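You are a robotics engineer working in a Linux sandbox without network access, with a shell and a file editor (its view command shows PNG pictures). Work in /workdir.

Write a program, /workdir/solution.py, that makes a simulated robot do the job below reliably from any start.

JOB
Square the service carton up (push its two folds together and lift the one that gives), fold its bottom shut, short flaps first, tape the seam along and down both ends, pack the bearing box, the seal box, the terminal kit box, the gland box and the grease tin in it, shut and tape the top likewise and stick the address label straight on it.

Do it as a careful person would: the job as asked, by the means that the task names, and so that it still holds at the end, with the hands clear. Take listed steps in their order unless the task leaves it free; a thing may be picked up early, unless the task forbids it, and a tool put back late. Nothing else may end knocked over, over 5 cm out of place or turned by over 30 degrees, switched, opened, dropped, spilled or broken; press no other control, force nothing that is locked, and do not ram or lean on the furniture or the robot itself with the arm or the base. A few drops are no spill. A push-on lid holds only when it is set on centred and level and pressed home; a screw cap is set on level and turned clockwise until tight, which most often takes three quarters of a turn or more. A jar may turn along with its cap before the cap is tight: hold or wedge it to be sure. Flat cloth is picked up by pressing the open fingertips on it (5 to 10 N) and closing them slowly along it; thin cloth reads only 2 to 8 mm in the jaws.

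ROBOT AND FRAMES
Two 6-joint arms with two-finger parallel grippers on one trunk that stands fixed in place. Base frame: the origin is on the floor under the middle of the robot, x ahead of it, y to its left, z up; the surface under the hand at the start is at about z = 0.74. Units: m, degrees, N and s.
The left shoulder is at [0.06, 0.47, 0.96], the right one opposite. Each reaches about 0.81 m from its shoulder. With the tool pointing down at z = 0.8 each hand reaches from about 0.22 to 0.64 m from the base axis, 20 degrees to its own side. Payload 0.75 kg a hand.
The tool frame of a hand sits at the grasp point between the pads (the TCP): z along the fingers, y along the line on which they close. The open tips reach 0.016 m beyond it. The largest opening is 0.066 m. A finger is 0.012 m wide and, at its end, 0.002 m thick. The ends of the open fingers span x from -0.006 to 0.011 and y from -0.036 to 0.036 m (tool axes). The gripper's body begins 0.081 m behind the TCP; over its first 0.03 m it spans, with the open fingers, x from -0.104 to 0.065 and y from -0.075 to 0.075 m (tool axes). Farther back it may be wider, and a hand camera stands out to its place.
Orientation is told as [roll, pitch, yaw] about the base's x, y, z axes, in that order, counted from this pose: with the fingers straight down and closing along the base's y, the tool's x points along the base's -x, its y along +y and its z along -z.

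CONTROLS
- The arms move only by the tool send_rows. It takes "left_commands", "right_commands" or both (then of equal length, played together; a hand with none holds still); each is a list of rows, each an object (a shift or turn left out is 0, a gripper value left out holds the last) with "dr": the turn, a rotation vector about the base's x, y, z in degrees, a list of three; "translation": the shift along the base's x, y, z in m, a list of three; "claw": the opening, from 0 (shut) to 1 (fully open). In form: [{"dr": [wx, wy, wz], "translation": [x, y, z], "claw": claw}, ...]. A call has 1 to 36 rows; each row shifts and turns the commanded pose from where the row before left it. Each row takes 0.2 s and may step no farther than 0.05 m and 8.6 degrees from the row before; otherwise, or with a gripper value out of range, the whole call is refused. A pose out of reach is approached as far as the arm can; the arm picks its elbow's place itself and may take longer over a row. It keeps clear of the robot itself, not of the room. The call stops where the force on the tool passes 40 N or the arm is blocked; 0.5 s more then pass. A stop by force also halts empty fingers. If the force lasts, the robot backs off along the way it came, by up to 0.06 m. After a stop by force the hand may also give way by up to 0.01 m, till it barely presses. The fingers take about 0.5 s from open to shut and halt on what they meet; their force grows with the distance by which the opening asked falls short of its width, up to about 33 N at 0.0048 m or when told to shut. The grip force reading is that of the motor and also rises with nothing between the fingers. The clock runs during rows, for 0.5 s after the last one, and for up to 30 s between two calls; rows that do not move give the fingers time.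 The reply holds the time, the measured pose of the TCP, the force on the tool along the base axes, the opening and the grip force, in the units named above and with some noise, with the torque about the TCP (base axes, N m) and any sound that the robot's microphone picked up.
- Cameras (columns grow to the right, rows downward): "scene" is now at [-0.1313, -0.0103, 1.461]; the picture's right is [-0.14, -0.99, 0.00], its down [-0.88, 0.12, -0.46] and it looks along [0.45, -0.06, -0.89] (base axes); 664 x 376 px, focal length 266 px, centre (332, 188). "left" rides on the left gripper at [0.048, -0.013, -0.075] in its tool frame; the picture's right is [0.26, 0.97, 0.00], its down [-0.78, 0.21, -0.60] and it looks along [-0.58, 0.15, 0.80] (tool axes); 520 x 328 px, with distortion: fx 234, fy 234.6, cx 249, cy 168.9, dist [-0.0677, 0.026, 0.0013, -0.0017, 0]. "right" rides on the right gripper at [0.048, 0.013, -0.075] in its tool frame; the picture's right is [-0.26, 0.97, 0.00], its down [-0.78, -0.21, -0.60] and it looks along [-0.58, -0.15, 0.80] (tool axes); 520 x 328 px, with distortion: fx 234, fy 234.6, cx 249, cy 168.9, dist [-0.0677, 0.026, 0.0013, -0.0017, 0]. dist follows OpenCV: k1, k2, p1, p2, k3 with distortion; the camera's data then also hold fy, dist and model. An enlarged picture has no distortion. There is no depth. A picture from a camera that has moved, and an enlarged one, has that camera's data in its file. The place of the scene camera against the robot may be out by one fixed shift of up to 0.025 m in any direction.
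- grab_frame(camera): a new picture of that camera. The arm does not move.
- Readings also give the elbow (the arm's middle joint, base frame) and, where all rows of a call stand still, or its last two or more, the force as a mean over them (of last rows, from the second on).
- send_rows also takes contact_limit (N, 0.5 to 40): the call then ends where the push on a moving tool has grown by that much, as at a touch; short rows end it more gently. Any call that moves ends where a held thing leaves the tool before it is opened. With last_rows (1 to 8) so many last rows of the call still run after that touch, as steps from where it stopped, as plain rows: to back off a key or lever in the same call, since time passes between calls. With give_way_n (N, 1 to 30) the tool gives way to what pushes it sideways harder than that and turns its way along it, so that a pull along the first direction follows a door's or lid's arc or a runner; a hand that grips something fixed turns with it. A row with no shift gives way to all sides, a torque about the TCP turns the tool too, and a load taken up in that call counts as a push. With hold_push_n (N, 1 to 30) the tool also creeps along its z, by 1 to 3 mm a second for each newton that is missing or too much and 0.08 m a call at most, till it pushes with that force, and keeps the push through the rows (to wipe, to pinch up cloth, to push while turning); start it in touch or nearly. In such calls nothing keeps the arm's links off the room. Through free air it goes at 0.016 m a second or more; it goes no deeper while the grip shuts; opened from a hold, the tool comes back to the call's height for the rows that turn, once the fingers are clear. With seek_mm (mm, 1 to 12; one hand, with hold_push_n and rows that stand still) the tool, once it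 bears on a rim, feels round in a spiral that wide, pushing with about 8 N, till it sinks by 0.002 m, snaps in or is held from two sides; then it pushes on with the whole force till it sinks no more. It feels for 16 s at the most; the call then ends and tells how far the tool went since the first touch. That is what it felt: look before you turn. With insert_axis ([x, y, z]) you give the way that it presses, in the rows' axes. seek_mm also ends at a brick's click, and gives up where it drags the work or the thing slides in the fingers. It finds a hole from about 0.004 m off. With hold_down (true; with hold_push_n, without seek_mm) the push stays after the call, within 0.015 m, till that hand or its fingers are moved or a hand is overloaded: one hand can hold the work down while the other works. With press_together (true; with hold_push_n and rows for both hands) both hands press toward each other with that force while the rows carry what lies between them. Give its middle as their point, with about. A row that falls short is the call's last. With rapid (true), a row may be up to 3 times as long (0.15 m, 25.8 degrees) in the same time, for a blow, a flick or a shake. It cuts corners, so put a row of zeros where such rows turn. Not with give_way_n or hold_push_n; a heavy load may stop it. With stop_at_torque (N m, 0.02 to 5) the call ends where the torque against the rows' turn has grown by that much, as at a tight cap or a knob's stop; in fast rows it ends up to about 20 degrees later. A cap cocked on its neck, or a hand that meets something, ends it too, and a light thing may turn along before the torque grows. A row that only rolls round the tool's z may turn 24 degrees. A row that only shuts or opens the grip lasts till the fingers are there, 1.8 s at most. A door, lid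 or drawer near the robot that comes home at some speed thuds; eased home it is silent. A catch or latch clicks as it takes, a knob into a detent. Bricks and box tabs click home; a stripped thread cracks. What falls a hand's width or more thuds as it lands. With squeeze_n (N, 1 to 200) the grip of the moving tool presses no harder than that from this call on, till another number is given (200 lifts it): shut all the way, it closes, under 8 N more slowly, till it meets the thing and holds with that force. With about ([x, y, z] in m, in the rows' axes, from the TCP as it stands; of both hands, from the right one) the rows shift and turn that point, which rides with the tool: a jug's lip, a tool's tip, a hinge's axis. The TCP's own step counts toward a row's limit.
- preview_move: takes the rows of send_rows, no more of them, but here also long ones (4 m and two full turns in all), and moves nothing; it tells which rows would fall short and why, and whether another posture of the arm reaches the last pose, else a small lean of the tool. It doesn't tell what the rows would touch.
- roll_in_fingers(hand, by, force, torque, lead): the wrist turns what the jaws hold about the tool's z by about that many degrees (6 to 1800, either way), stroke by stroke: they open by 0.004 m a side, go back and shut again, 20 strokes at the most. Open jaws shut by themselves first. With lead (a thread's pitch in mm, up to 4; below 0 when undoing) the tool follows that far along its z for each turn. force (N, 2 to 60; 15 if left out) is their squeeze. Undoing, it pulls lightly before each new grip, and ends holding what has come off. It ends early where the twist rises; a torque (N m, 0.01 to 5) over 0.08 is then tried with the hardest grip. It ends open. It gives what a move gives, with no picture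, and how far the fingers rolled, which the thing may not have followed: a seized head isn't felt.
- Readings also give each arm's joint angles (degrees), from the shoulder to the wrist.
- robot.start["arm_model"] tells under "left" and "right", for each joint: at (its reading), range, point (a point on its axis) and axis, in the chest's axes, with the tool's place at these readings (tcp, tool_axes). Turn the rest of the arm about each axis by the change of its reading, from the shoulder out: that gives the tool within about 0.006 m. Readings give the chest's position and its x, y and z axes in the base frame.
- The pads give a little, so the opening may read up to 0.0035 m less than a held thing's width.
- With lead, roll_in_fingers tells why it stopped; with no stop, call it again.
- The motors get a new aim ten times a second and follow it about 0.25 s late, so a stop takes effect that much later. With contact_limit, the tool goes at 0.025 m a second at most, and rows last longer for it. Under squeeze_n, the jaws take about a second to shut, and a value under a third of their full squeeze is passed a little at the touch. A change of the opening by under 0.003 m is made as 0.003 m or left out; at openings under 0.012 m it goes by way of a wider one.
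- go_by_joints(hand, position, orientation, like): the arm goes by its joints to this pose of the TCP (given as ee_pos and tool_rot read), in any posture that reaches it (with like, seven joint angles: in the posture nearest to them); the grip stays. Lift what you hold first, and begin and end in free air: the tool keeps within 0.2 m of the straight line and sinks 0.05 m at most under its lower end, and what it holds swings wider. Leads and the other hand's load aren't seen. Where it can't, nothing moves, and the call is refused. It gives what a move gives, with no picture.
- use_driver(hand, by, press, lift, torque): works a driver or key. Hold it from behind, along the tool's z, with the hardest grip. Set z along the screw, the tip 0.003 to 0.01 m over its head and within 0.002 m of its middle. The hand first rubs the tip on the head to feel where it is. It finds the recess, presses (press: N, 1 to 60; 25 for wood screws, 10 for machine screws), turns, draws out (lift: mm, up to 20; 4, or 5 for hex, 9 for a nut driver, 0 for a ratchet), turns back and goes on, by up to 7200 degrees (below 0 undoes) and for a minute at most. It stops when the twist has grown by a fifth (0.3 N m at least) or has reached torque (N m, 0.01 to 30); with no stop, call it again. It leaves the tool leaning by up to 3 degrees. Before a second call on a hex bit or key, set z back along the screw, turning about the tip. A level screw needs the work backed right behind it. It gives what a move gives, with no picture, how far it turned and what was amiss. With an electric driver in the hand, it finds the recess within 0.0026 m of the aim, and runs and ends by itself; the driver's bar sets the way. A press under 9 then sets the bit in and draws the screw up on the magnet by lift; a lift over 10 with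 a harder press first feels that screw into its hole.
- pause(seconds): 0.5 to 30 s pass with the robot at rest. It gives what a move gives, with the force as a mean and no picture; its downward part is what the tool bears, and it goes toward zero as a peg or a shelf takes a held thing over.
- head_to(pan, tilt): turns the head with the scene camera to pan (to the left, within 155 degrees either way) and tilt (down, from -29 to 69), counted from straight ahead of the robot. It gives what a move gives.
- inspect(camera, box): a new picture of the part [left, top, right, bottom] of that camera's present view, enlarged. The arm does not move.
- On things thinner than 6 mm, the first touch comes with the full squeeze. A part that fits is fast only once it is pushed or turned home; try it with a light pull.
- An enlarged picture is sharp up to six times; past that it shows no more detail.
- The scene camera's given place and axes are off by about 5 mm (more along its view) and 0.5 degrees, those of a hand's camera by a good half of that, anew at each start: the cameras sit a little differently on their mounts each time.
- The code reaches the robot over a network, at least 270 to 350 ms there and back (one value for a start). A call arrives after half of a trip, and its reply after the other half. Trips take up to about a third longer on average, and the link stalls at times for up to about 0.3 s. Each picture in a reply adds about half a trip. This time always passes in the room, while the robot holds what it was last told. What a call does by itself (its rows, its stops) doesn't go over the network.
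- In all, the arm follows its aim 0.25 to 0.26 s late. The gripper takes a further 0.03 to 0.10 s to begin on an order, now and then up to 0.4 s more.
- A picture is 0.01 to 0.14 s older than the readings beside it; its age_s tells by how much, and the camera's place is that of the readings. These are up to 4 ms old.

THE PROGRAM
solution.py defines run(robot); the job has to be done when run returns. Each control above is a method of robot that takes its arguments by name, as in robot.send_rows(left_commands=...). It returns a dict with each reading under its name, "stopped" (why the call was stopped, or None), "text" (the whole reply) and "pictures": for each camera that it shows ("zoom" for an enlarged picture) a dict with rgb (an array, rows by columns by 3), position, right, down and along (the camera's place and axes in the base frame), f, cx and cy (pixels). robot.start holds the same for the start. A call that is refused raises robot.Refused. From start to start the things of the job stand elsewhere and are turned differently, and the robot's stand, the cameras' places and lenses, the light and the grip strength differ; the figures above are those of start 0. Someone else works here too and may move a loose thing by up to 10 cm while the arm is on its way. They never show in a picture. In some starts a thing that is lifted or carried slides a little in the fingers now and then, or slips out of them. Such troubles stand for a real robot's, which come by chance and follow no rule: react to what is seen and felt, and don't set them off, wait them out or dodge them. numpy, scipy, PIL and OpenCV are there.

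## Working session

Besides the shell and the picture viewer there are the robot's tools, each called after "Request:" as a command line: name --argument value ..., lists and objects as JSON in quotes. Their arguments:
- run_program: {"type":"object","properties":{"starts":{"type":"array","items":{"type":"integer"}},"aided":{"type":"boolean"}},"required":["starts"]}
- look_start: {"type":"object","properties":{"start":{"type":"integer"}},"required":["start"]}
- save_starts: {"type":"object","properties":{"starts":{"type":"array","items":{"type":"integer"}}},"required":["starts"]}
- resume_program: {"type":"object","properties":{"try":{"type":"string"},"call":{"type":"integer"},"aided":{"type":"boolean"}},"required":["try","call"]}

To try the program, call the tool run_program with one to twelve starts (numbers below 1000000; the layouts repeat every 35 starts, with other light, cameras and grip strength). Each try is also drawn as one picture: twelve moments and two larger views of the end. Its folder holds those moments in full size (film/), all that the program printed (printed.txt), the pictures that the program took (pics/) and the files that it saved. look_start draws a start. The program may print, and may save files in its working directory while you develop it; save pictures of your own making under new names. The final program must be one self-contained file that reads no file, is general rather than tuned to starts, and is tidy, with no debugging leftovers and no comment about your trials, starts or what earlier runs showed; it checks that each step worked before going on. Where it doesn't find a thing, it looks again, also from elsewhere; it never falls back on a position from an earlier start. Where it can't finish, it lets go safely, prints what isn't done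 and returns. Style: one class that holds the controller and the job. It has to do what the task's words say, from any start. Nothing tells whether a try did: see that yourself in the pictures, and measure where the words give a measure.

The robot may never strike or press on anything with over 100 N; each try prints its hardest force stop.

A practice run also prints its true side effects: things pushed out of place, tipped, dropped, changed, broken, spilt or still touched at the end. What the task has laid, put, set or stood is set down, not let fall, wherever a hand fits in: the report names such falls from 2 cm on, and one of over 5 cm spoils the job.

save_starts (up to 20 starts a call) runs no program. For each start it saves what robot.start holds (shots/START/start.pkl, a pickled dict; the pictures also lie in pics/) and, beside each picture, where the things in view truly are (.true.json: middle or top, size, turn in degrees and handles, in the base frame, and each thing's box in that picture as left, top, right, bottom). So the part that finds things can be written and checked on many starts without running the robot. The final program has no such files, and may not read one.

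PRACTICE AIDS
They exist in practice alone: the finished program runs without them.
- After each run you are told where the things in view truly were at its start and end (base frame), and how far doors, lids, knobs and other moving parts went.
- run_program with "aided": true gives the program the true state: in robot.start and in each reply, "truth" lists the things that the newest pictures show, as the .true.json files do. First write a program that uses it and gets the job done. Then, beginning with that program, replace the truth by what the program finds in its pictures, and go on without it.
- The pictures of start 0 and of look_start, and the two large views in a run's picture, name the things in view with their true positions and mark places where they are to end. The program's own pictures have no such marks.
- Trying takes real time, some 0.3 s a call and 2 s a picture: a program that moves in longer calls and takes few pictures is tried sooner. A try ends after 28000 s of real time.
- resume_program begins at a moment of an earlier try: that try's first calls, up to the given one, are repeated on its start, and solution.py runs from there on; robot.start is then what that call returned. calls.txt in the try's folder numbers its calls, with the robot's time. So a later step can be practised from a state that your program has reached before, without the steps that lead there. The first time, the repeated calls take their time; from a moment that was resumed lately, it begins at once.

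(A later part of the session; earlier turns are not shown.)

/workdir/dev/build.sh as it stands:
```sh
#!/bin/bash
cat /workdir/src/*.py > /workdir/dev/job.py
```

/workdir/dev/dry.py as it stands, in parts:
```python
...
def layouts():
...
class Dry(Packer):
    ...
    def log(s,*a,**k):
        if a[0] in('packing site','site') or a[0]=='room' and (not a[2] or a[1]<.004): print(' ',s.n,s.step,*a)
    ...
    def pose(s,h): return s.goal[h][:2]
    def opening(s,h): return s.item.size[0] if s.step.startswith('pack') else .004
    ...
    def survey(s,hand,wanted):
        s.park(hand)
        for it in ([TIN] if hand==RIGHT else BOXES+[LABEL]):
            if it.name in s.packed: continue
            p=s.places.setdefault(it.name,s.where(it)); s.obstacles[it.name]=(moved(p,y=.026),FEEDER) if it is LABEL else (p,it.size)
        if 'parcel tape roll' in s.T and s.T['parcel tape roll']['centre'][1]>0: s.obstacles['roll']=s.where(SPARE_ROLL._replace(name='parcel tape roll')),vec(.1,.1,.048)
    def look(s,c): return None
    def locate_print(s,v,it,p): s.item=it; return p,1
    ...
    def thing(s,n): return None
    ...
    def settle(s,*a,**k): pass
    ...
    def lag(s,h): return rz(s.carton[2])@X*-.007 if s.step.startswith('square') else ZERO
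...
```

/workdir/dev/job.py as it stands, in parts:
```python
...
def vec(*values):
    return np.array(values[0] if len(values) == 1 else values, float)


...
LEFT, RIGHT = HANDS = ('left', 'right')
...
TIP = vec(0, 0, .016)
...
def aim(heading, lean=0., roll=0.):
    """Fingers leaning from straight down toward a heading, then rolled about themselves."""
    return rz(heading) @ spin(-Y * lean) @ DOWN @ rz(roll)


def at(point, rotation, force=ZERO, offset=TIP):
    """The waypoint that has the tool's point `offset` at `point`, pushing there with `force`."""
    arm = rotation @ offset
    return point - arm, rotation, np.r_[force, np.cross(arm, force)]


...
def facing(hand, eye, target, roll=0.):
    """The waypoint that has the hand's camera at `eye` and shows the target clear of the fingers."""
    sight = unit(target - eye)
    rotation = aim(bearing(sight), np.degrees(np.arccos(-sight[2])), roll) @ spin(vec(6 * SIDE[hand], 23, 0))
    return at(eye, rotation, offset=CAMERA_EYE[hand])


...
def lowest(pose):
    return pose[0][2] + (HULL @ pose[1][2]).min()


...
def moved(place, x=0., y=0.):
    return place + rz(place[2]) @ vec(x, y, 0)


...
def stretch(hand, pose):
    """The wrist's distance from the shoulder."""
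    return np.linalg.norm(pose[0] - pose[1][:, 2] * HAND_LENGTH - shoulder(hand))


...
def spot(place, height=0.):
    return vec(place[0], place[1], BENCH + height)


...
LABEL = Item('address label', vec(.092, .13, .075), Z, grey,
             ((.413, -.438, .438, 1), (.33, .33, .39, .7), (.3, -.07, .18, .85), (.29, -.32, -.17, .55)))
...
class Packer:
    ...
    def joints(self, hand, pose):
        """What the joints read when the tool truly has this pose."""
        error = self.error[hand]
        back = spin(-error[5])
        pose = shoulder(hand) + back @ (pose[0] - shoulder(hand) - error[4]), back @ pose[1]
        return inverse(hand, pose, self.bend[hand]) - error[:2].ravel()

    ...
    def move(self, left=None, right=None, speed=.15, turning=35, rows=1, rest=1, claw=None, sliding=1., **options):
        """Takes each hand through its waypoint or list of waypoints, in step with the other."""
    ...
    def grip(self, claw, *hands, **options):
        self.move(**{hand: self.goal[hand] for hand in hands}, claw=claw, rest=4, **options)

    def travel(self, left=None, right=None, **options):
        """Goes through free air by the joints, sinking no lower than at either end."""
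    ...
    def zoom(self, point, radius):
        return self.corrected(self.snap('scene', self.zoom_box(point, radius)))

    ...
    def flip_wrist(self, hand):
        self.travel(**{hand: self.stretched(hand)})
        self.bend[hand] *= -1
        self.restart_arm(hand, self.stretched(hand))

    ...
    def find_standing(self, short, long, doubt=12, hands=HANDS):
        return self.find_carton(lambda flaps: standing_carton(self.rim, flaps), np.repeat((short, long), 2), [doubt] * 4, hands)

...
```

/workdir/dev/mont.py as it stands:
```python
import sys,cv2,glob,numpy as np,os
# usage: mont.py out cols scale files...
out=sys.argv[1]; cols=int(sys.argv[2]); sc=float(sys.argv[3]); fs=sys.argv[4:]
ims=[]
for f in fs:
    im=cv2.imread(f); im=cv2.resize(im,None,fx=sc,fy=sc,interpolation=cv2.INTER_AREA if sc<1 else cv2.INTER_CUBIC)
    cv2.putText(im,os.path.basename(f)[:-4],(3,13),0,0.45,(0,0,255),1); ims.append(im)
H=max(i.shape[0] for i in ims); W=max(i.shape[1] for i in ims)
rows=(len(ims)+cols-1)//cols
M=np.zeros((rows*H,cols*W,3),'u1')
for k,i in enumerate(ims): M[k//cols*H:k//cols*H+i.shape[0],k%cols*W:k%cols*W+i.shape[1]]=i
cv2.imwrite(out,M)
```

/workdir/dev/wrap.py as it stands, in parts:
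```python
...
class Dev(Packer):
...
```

```bash
cd /workdir; cat > dev/x4.py <<'EOF'
def lab(s,*a,at=None,right=True):
    s.zoom(s.pose(LEFT)[0] if at is None else at,.1)
    if right: s.look(RIGHT)
    t=Dev.truth.get('address label'); s.log(*a,'lag',s.lag(LEFT),'op',s.opening(LEFT),'F',s.reading['left_ft_force'],'tip',s.pose(LEFT)[0]+s.pose(LEFT)[1]@TIP,'label',t and vec(*t['centre'],t['yaw'],t['tilt']),t and t['foot_top_z'],t and t['size'],{k:v for k,v in (t or {}).items() if k not in('centre','yaw','tilt','foot_top_z','size','name','box')})
def take_label(s):
    s.find_standing(90,90,3)
    s.survey(LEFT,[LABEL]); place=s.places[LABEL.name]
    s.travel(left=facing(LEFT,spot(moved(place,y=-.08),.25),spot(place,.075)),rest=3)
    place,match=s.locate_print(s.look(LEFT),LABEL,place); s.log('label',place,match,s.thing(LABEL.name))
    s.places[LABEL.name]=place
    s.flip_wrist(LEFT)
    def pinch(y,h=0.,lean=70): return at(spot(moved(place,y=y),.075+h),aim(place[2]+90,lean,-90))
    s.travel(left=pinch(-.09,.08),right=facing(RIGHT,vec(.5,-.1,.95),spot(place,.09)),claw={LEFT:.5})
    s.working_point[LEFT]=TIP
    s.move(pinch(-.075)); s.settle(LEFT); lab(s,'before')
    s.move(pinch(-.043),speed=.04); s.settle(LEFT); lab(s,'in'); s.look(LEFT)
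    s.grip(0,LEFT); lab(s,'shut'); s.look(LEFT)
    for d in (.015,.03,.05,.07,.1,.14):
        s.move(pinch(-.043+.3*min(d,.09),.7*d),speed=.03); lab(s,'peel',d)
    s.look(LEFT)
old=Dev.steps
Dev.steps=lambda s: old(s)+[('label',lambda: take_label(s))]
EOF
python3 dev/go.py 090 25 -x dev/x4.py; python3 - <<'EOF'
import sys; sys.path.insert(0,'/workdir/dev')
from dry import *
s=Dry(layouts()[21]); s.bend[LEFT]=-1
for r in (90,-90): print(s.joints(LEFT,at(vec(.547,.28,.815),aim(0,70,r))), s.joints(LEFT,at(vec(.33,-.07,.85),aim(-25,50,r))))
p=facing(RIGHT,vec(.5,-.1,.95),vec(.59,.28,.83)); print(s.joints(RIGHT,p),stretch(RIGHT,p),lowest(p))
EOF
```

```text
(872, 'end of log')
resume 090_start21 872
[  33.763   36.437  120.935   41.539  -51.957 -105.754] [  75.661   39.063   84.628  114.135  -40.483 -172.397]
[ 33.763  36.437 120.935  41.539 -51.957  74.246] [ 75.661  39.063  84.628 114.135 -40.483   7.603]
[ 34.001  43.616  59.807  49.145  51.279 -69.859] 0.5524868477032907 0.9259172781448999
```

Request:
resume_program --try "090_start21" --call 872 --aided true

```text
start 21: the program ran to its end; ended at 1722 s after 45 calls; force stops 0; side effects: sp label is still touched; picture: runs/091_start21/film.png
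truly, at the start (base frame, m): service carton middle [0.44, 0.035, 0.742], turned -90.0 degrees; bearing box middle [0.418, 0.226, 0.757], turned -71.0 degrees; service carton inside top [0.395, 0.035, 0.828], turned -90.0 degrees; seal box middle [0.474, 0.336, 0.752], turned 170.0 degrees; terminal kit box middle [0.316, 0.41, 0.758], turned 76.0 degrees; gland box middle [0.322, 0.205, 0.756], turned 61.0 degrees; grease tin middle [0.32, -0.32, 0.758], turned -90.0 degrees; address label middle [0.59, 0.28, 0.815], turned -90.0 degrees; service carton front bottom flap middle [0.346, 0.035, 0.742], turned to 0.0 degrees (shut 90.0, open 0.0); service carton left bottom flap middle [0.35, 0.07, 0.749], turned to 0.0 degrees (shut 90.0, open 0.0); service carton back bottom flap middle [0.346, -0.135, 0.752], turned to 0.0 degrees (shut 90.0, open 0.0); service carton left wall middle [0.44, 0.07, 0.749], turned to 2.0 degrees (shut 90.0, open 0.0); service carton back wall middle [0.44, -0.135, 0.752], turned to 178.0 degrees (shut 90.0, open 0.0); label feeder middle [0.616, 0.28, 0.777], turned -90.0 degrees; service carton left top flap middle [0.53, 0.07, 0.749], turned to 0.0 degrees (shut 90.0, open 0.0); service carton front top flap middle [0.534, 0.035, 0.742], turned to 0.0 degrees (shut 90.0, open 0.0)
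truly, at the end (base frame, m): service carton middle [0.356, -0.137, 0.792], turned 155.0 degrees; address label middle [0.608, 0.282, 0.888], turned -89.0 degrees; service carton back top flap middle [0.409, -0.018, 0.843], turned to 90.3 degrees (shut 90.0, open 0.0); label feeder middle [0.616, 0.28, 0.777], turned -90.0 degrees; service carton front top flap middle [0.375, -0.098, 0.843], turned to 90.0 degrees (shut 90.0, open 0.0); service carton right top flap middle [0.321, -0.024, 0.839], turned to 90.0 degrees (shut 90.0, open 0.0); service carton right wall middle [0.282, -0.006, 0.792], turned to 88.8 degrees (shut 90.0, open 0.0); parcel tape roll middle [0.49, 0.515, 0.764], turned -90.0 degrees; sealed parcel middle [0.82, 0.41, 0.795], turned -87.0 degrees; leaflet middle [0.839, -0.07, 0.873], turned -90.0 degrees; red tape gun middle [0.463, -0.397, 0.769], turned 10.0 degrees
truly, parts that move: service carton front bottom flap turns from 90 (shut) to 0 (open) degrees: 0 at the start, 0 to 90 on the way, 90 at the end; service carton left bottom flap turns from 90 (shut) to 0 (open) degrees: 0 at the start, 0 to 89.7 on the way, 89.7 at the end; service carton back bottom flap turns from 90 (shut) to 0 (open) degrees: 0 at the start, 0 to 90 on the way, 90 at the end; service carton left wall turns from 90 (shut) to 0 (open) degrees: 2 at the start, 2 to 88.8 on the way, 88.8 at the end; service carton back wall turns from 90 (shut) to 0 (open) degrees: 178 at the start, 91.1 to 178 on the way, 91.2 at the end; service carton left top flap turns from 90 (shut) to 0 (open) degrees: 0 at the start, 0 to 134 on the way, 90 at the end; service carton front top flap turns from 90 (shut) to 0 (open) degrees: 0 at the start, -72.9 to 90.3 on the way,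 90 at the end; service carton back top flap turns from 90 (shut) to 0 (open) degrees: -0.5 at the start, -0.5 to 90.3 on the way, 90.3 at the end
```

```bash
cd /workdir; cut -c1-230 runs/091_start21/dbg.txt | grep -v seen; d=runs/091_start21/pics; python3 dev/mont.py dev/v.png 4 0.62 $(ls $d/*.png | sort -V | tail -21 | head -20 )
```

```text
[872] STEP 25 label t 1660.5
[876] carton [390m -59m -24.6 90 90.2 88.6 90.4] [760m 800m 814m] | [393m -59m 748m 155 90] bb=90 bt=90 fb=90 ft=90 lb=90 lt=90 rb=90 rt=90 rw=89
[878]   roll [483m 521m 0] 847m [450m -615m 764m -90 0]
[880] label [586m 280m 270.5] 892m [590m 280m 815m -90 0]
[888] before lag [-0m -0m 1m] op 33m F [1 -1.7 4.1] tip [511m 279m 814m] label [590m 280m 815m -90 0] [814m 816m] [76m 114m 0] 
[893] in lag [-1m -0m 0m] op 33m F [-4.9 800m 3.7] tip [545m 280m 815m] label [590m 280m 815m -90 0] [814m 816m] [76m 114m 0] 
[897] shut lag [-3m 0m -6m] op 0m F [-11.7 5.8 12.9] tip [547m 279m 821m] label [591m 280m 821m -89 0] [815m 827m] [76m 114m 0] 
[901] peel 15m lag [1m -0m 2m] op 0 F [-4.6 300m -6.9] tip [547m 280m 823m] label [592m 280m 822m -89 0] [815m 829m] [76m 114m 0] 
[904] peel 30m lag [-0m -2m 2m] op 0 F [-1.6 1.4 -8] tip [553m 281m 834m] label [597m 282m 827m -89 13] [815m 840m] [76m 114m 0] 
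[907] peel 50m lag [-1m -2m 2m] op 0 F [-800m 400m -8.1] tip [560m 282m 848m] label [602m 282m 834m -89 21] [815m 854m] [76m 114m 0] 
[910] peel 70m lag [-1m -1m 2m] op 0 F [-1200m -600m -7.8] tip [565m 281m 862m] label [604m 281m 841m -90 31] [815m 868m] [76m 114m 0] 
[913] peel 100m lag [-0m -1m 2m] op 0 F [-800m 100m -9.2] tip [571m 280m 883m] label [608m 281m 860m -89 34] [830m 889m] [76m 114m 0] 
[916] peel 140m lag [-0m -2m 2m] op 0 F [1.5 -1000m -7.5] tip [570m 282m 911m] label [608m 282m 888m -89 35] [858m 917m] [76m 114m 0] 
[917] END t 1719.7
```

View /workdir/dev/v.png

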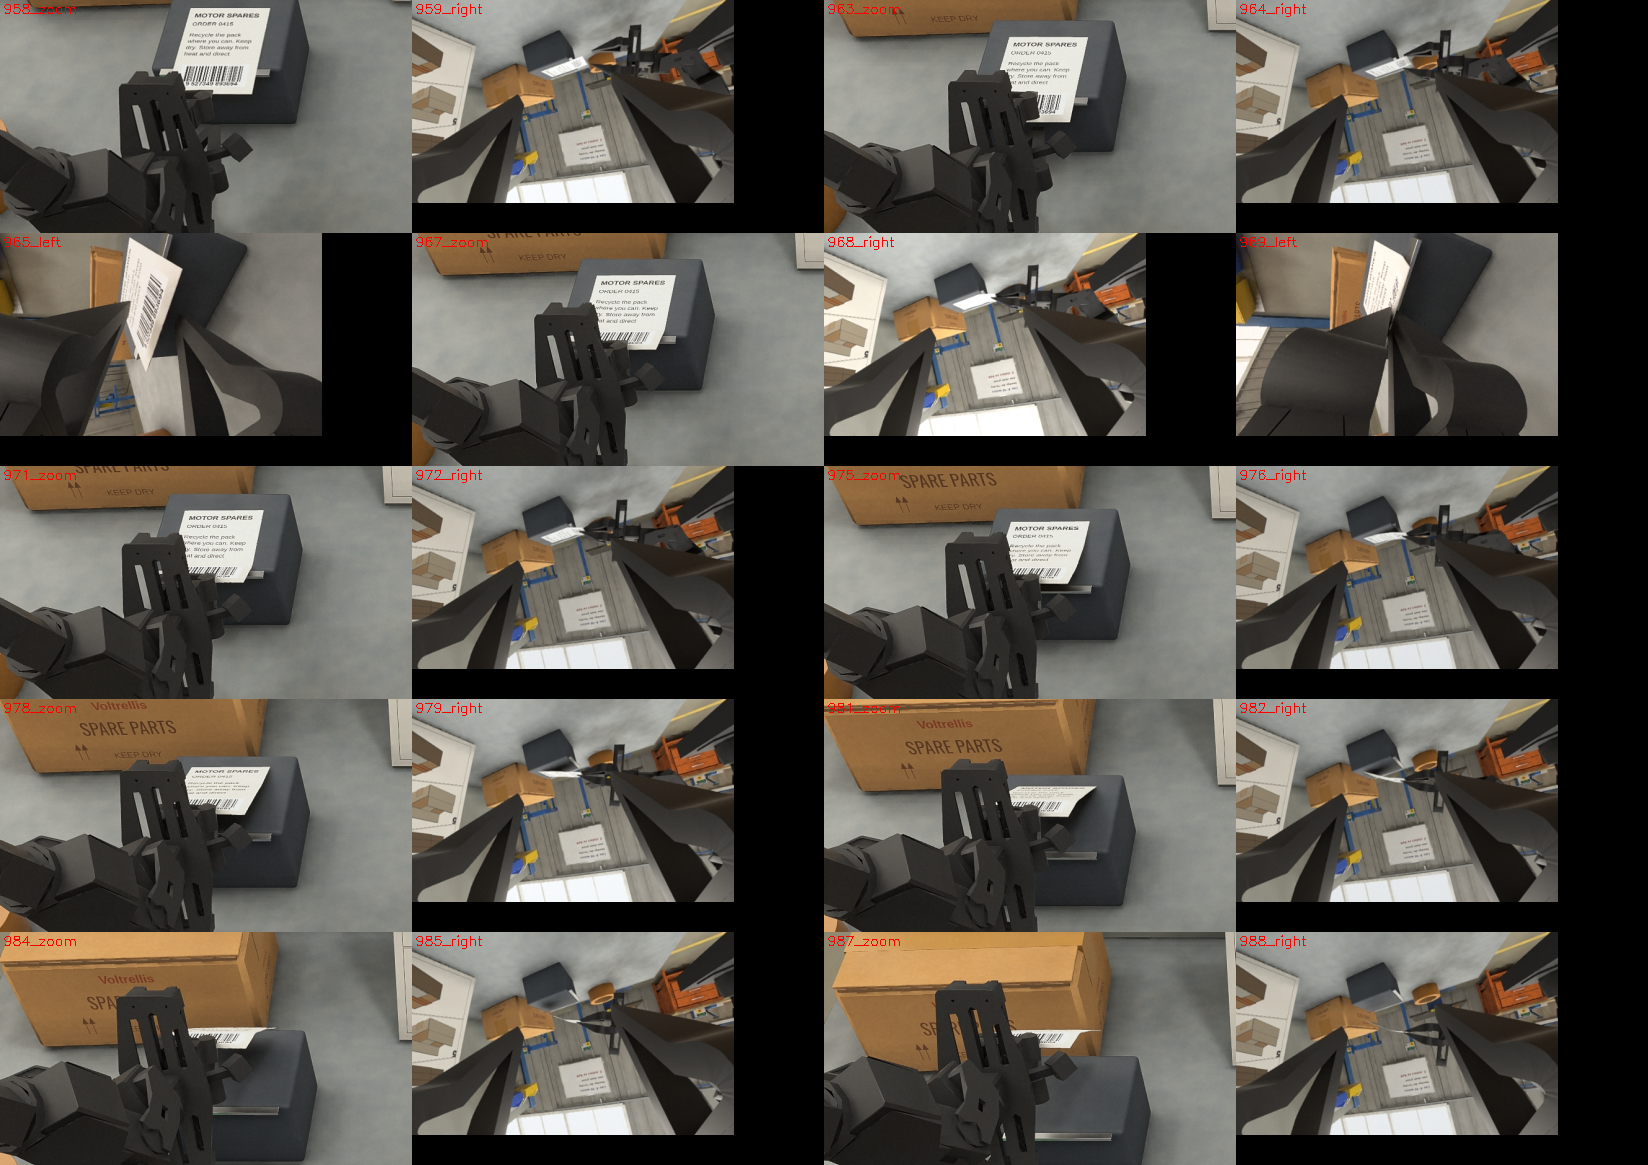

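```bash
cd /workdir && ls src dev runs | head -200 && wc -l src/*.py
```

```text
dev:
__pycache__
boxfit.py
build.sh
c1.py
calls.py
cam.py
cdata.py
dry.py
dry1.py
e1.py
e10.py
e10b.py
e11.py
e12.py
e13.py
e14.py
e15.py
e16.py
e17.py
e18.py
e19.py
e2.py
e20.py
e21.py
e22.py
e23.py
e24.py
e25.py
e26.py
e27.py
e28.py
e29.py
e3.py
e4.py
e5.py
e6.py
e7.py
e8.py
e9.py
ed.py
efit.pkl
efit.py
fit2.py
fitk.py
go.py
harness.py
items.pkl
items_data.py
job.py
last.sh
lib.py
m0.png
m1.png
mfit.py
mk.py
mont.py
plan.py
post.py
rig.py
sfit.pkl
sfit.py
sfit2.py
t1.py
t2.py
t22.py
t_axis.py
t_cal.py
t_cal2.py
t_cone.py
t_find.py
t_force.py
t_gun.py
t_gun2.py
t_gun3.py
t_items0.py
t_lab.py
t_pick.py
t_print.py
t_print2.py
t_scene.py
t_slot.py
t_top.py
t_turn.py
v.png
wrap.py
x1.py
x2.py
x3.py
x4.py
xh.py

runs:
002_start1
003_start0
005_start0
006_start0
007_start0
008_start0
009_start0
010_start21
011_start21
012_start21
013_start21
014_start21
015_start21
016_start21
016_start5
016_start8
017_start21
018_start21
019_start21
020_start21
021_start21
022_start21
023_start21
024_start21
025_start21
026_start21
027_start21
028_start21
029_start21
030_start21
031_start21
032_start21
033_start21
034_start21
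035_start21
036_start21
037_start21
038_start21
039_start21
040_start21
041_start21
042_start21
043_start21
044_start21
045_start21
046_start21
047_start21
048_start21
049_start21
050_start21
051_start21
052_start21
053_start21
054_start21
055_start21
056_start21
057_start12
057_start21
057_start3
058_start21
059_start21
060_start21
061_start21
062_start21
063_start21
064_start21
065_start21
066_start21
067_start21
068_start21
069_start21
070_start21
071_start21
072_start21
073_start21
074_start21
075_start21
076_start21
077_start21
078_start21
079_start21
080_start21
081_start21
082_start21
083_start21
084_start21
085_start21
086_start10
086_start12
086_start14
086_start16
086_start22
086_start23
086_start3
086_start5
087_start21
088_start21
089_start21
090_start21
091_start21

src:
00_head.py
10_arms.py
20_eyes.py
30_erect.py
40_tape.py
  385 src/00_head.py
  178 src/10_arms.py
  181 src/20_eyes.py
  294 src/30_erect.py
  123 src/40_tape.py
  248 src/50_pack.py
   21 src/60_close.py
   29 src/90_run.py
 1459 total
```

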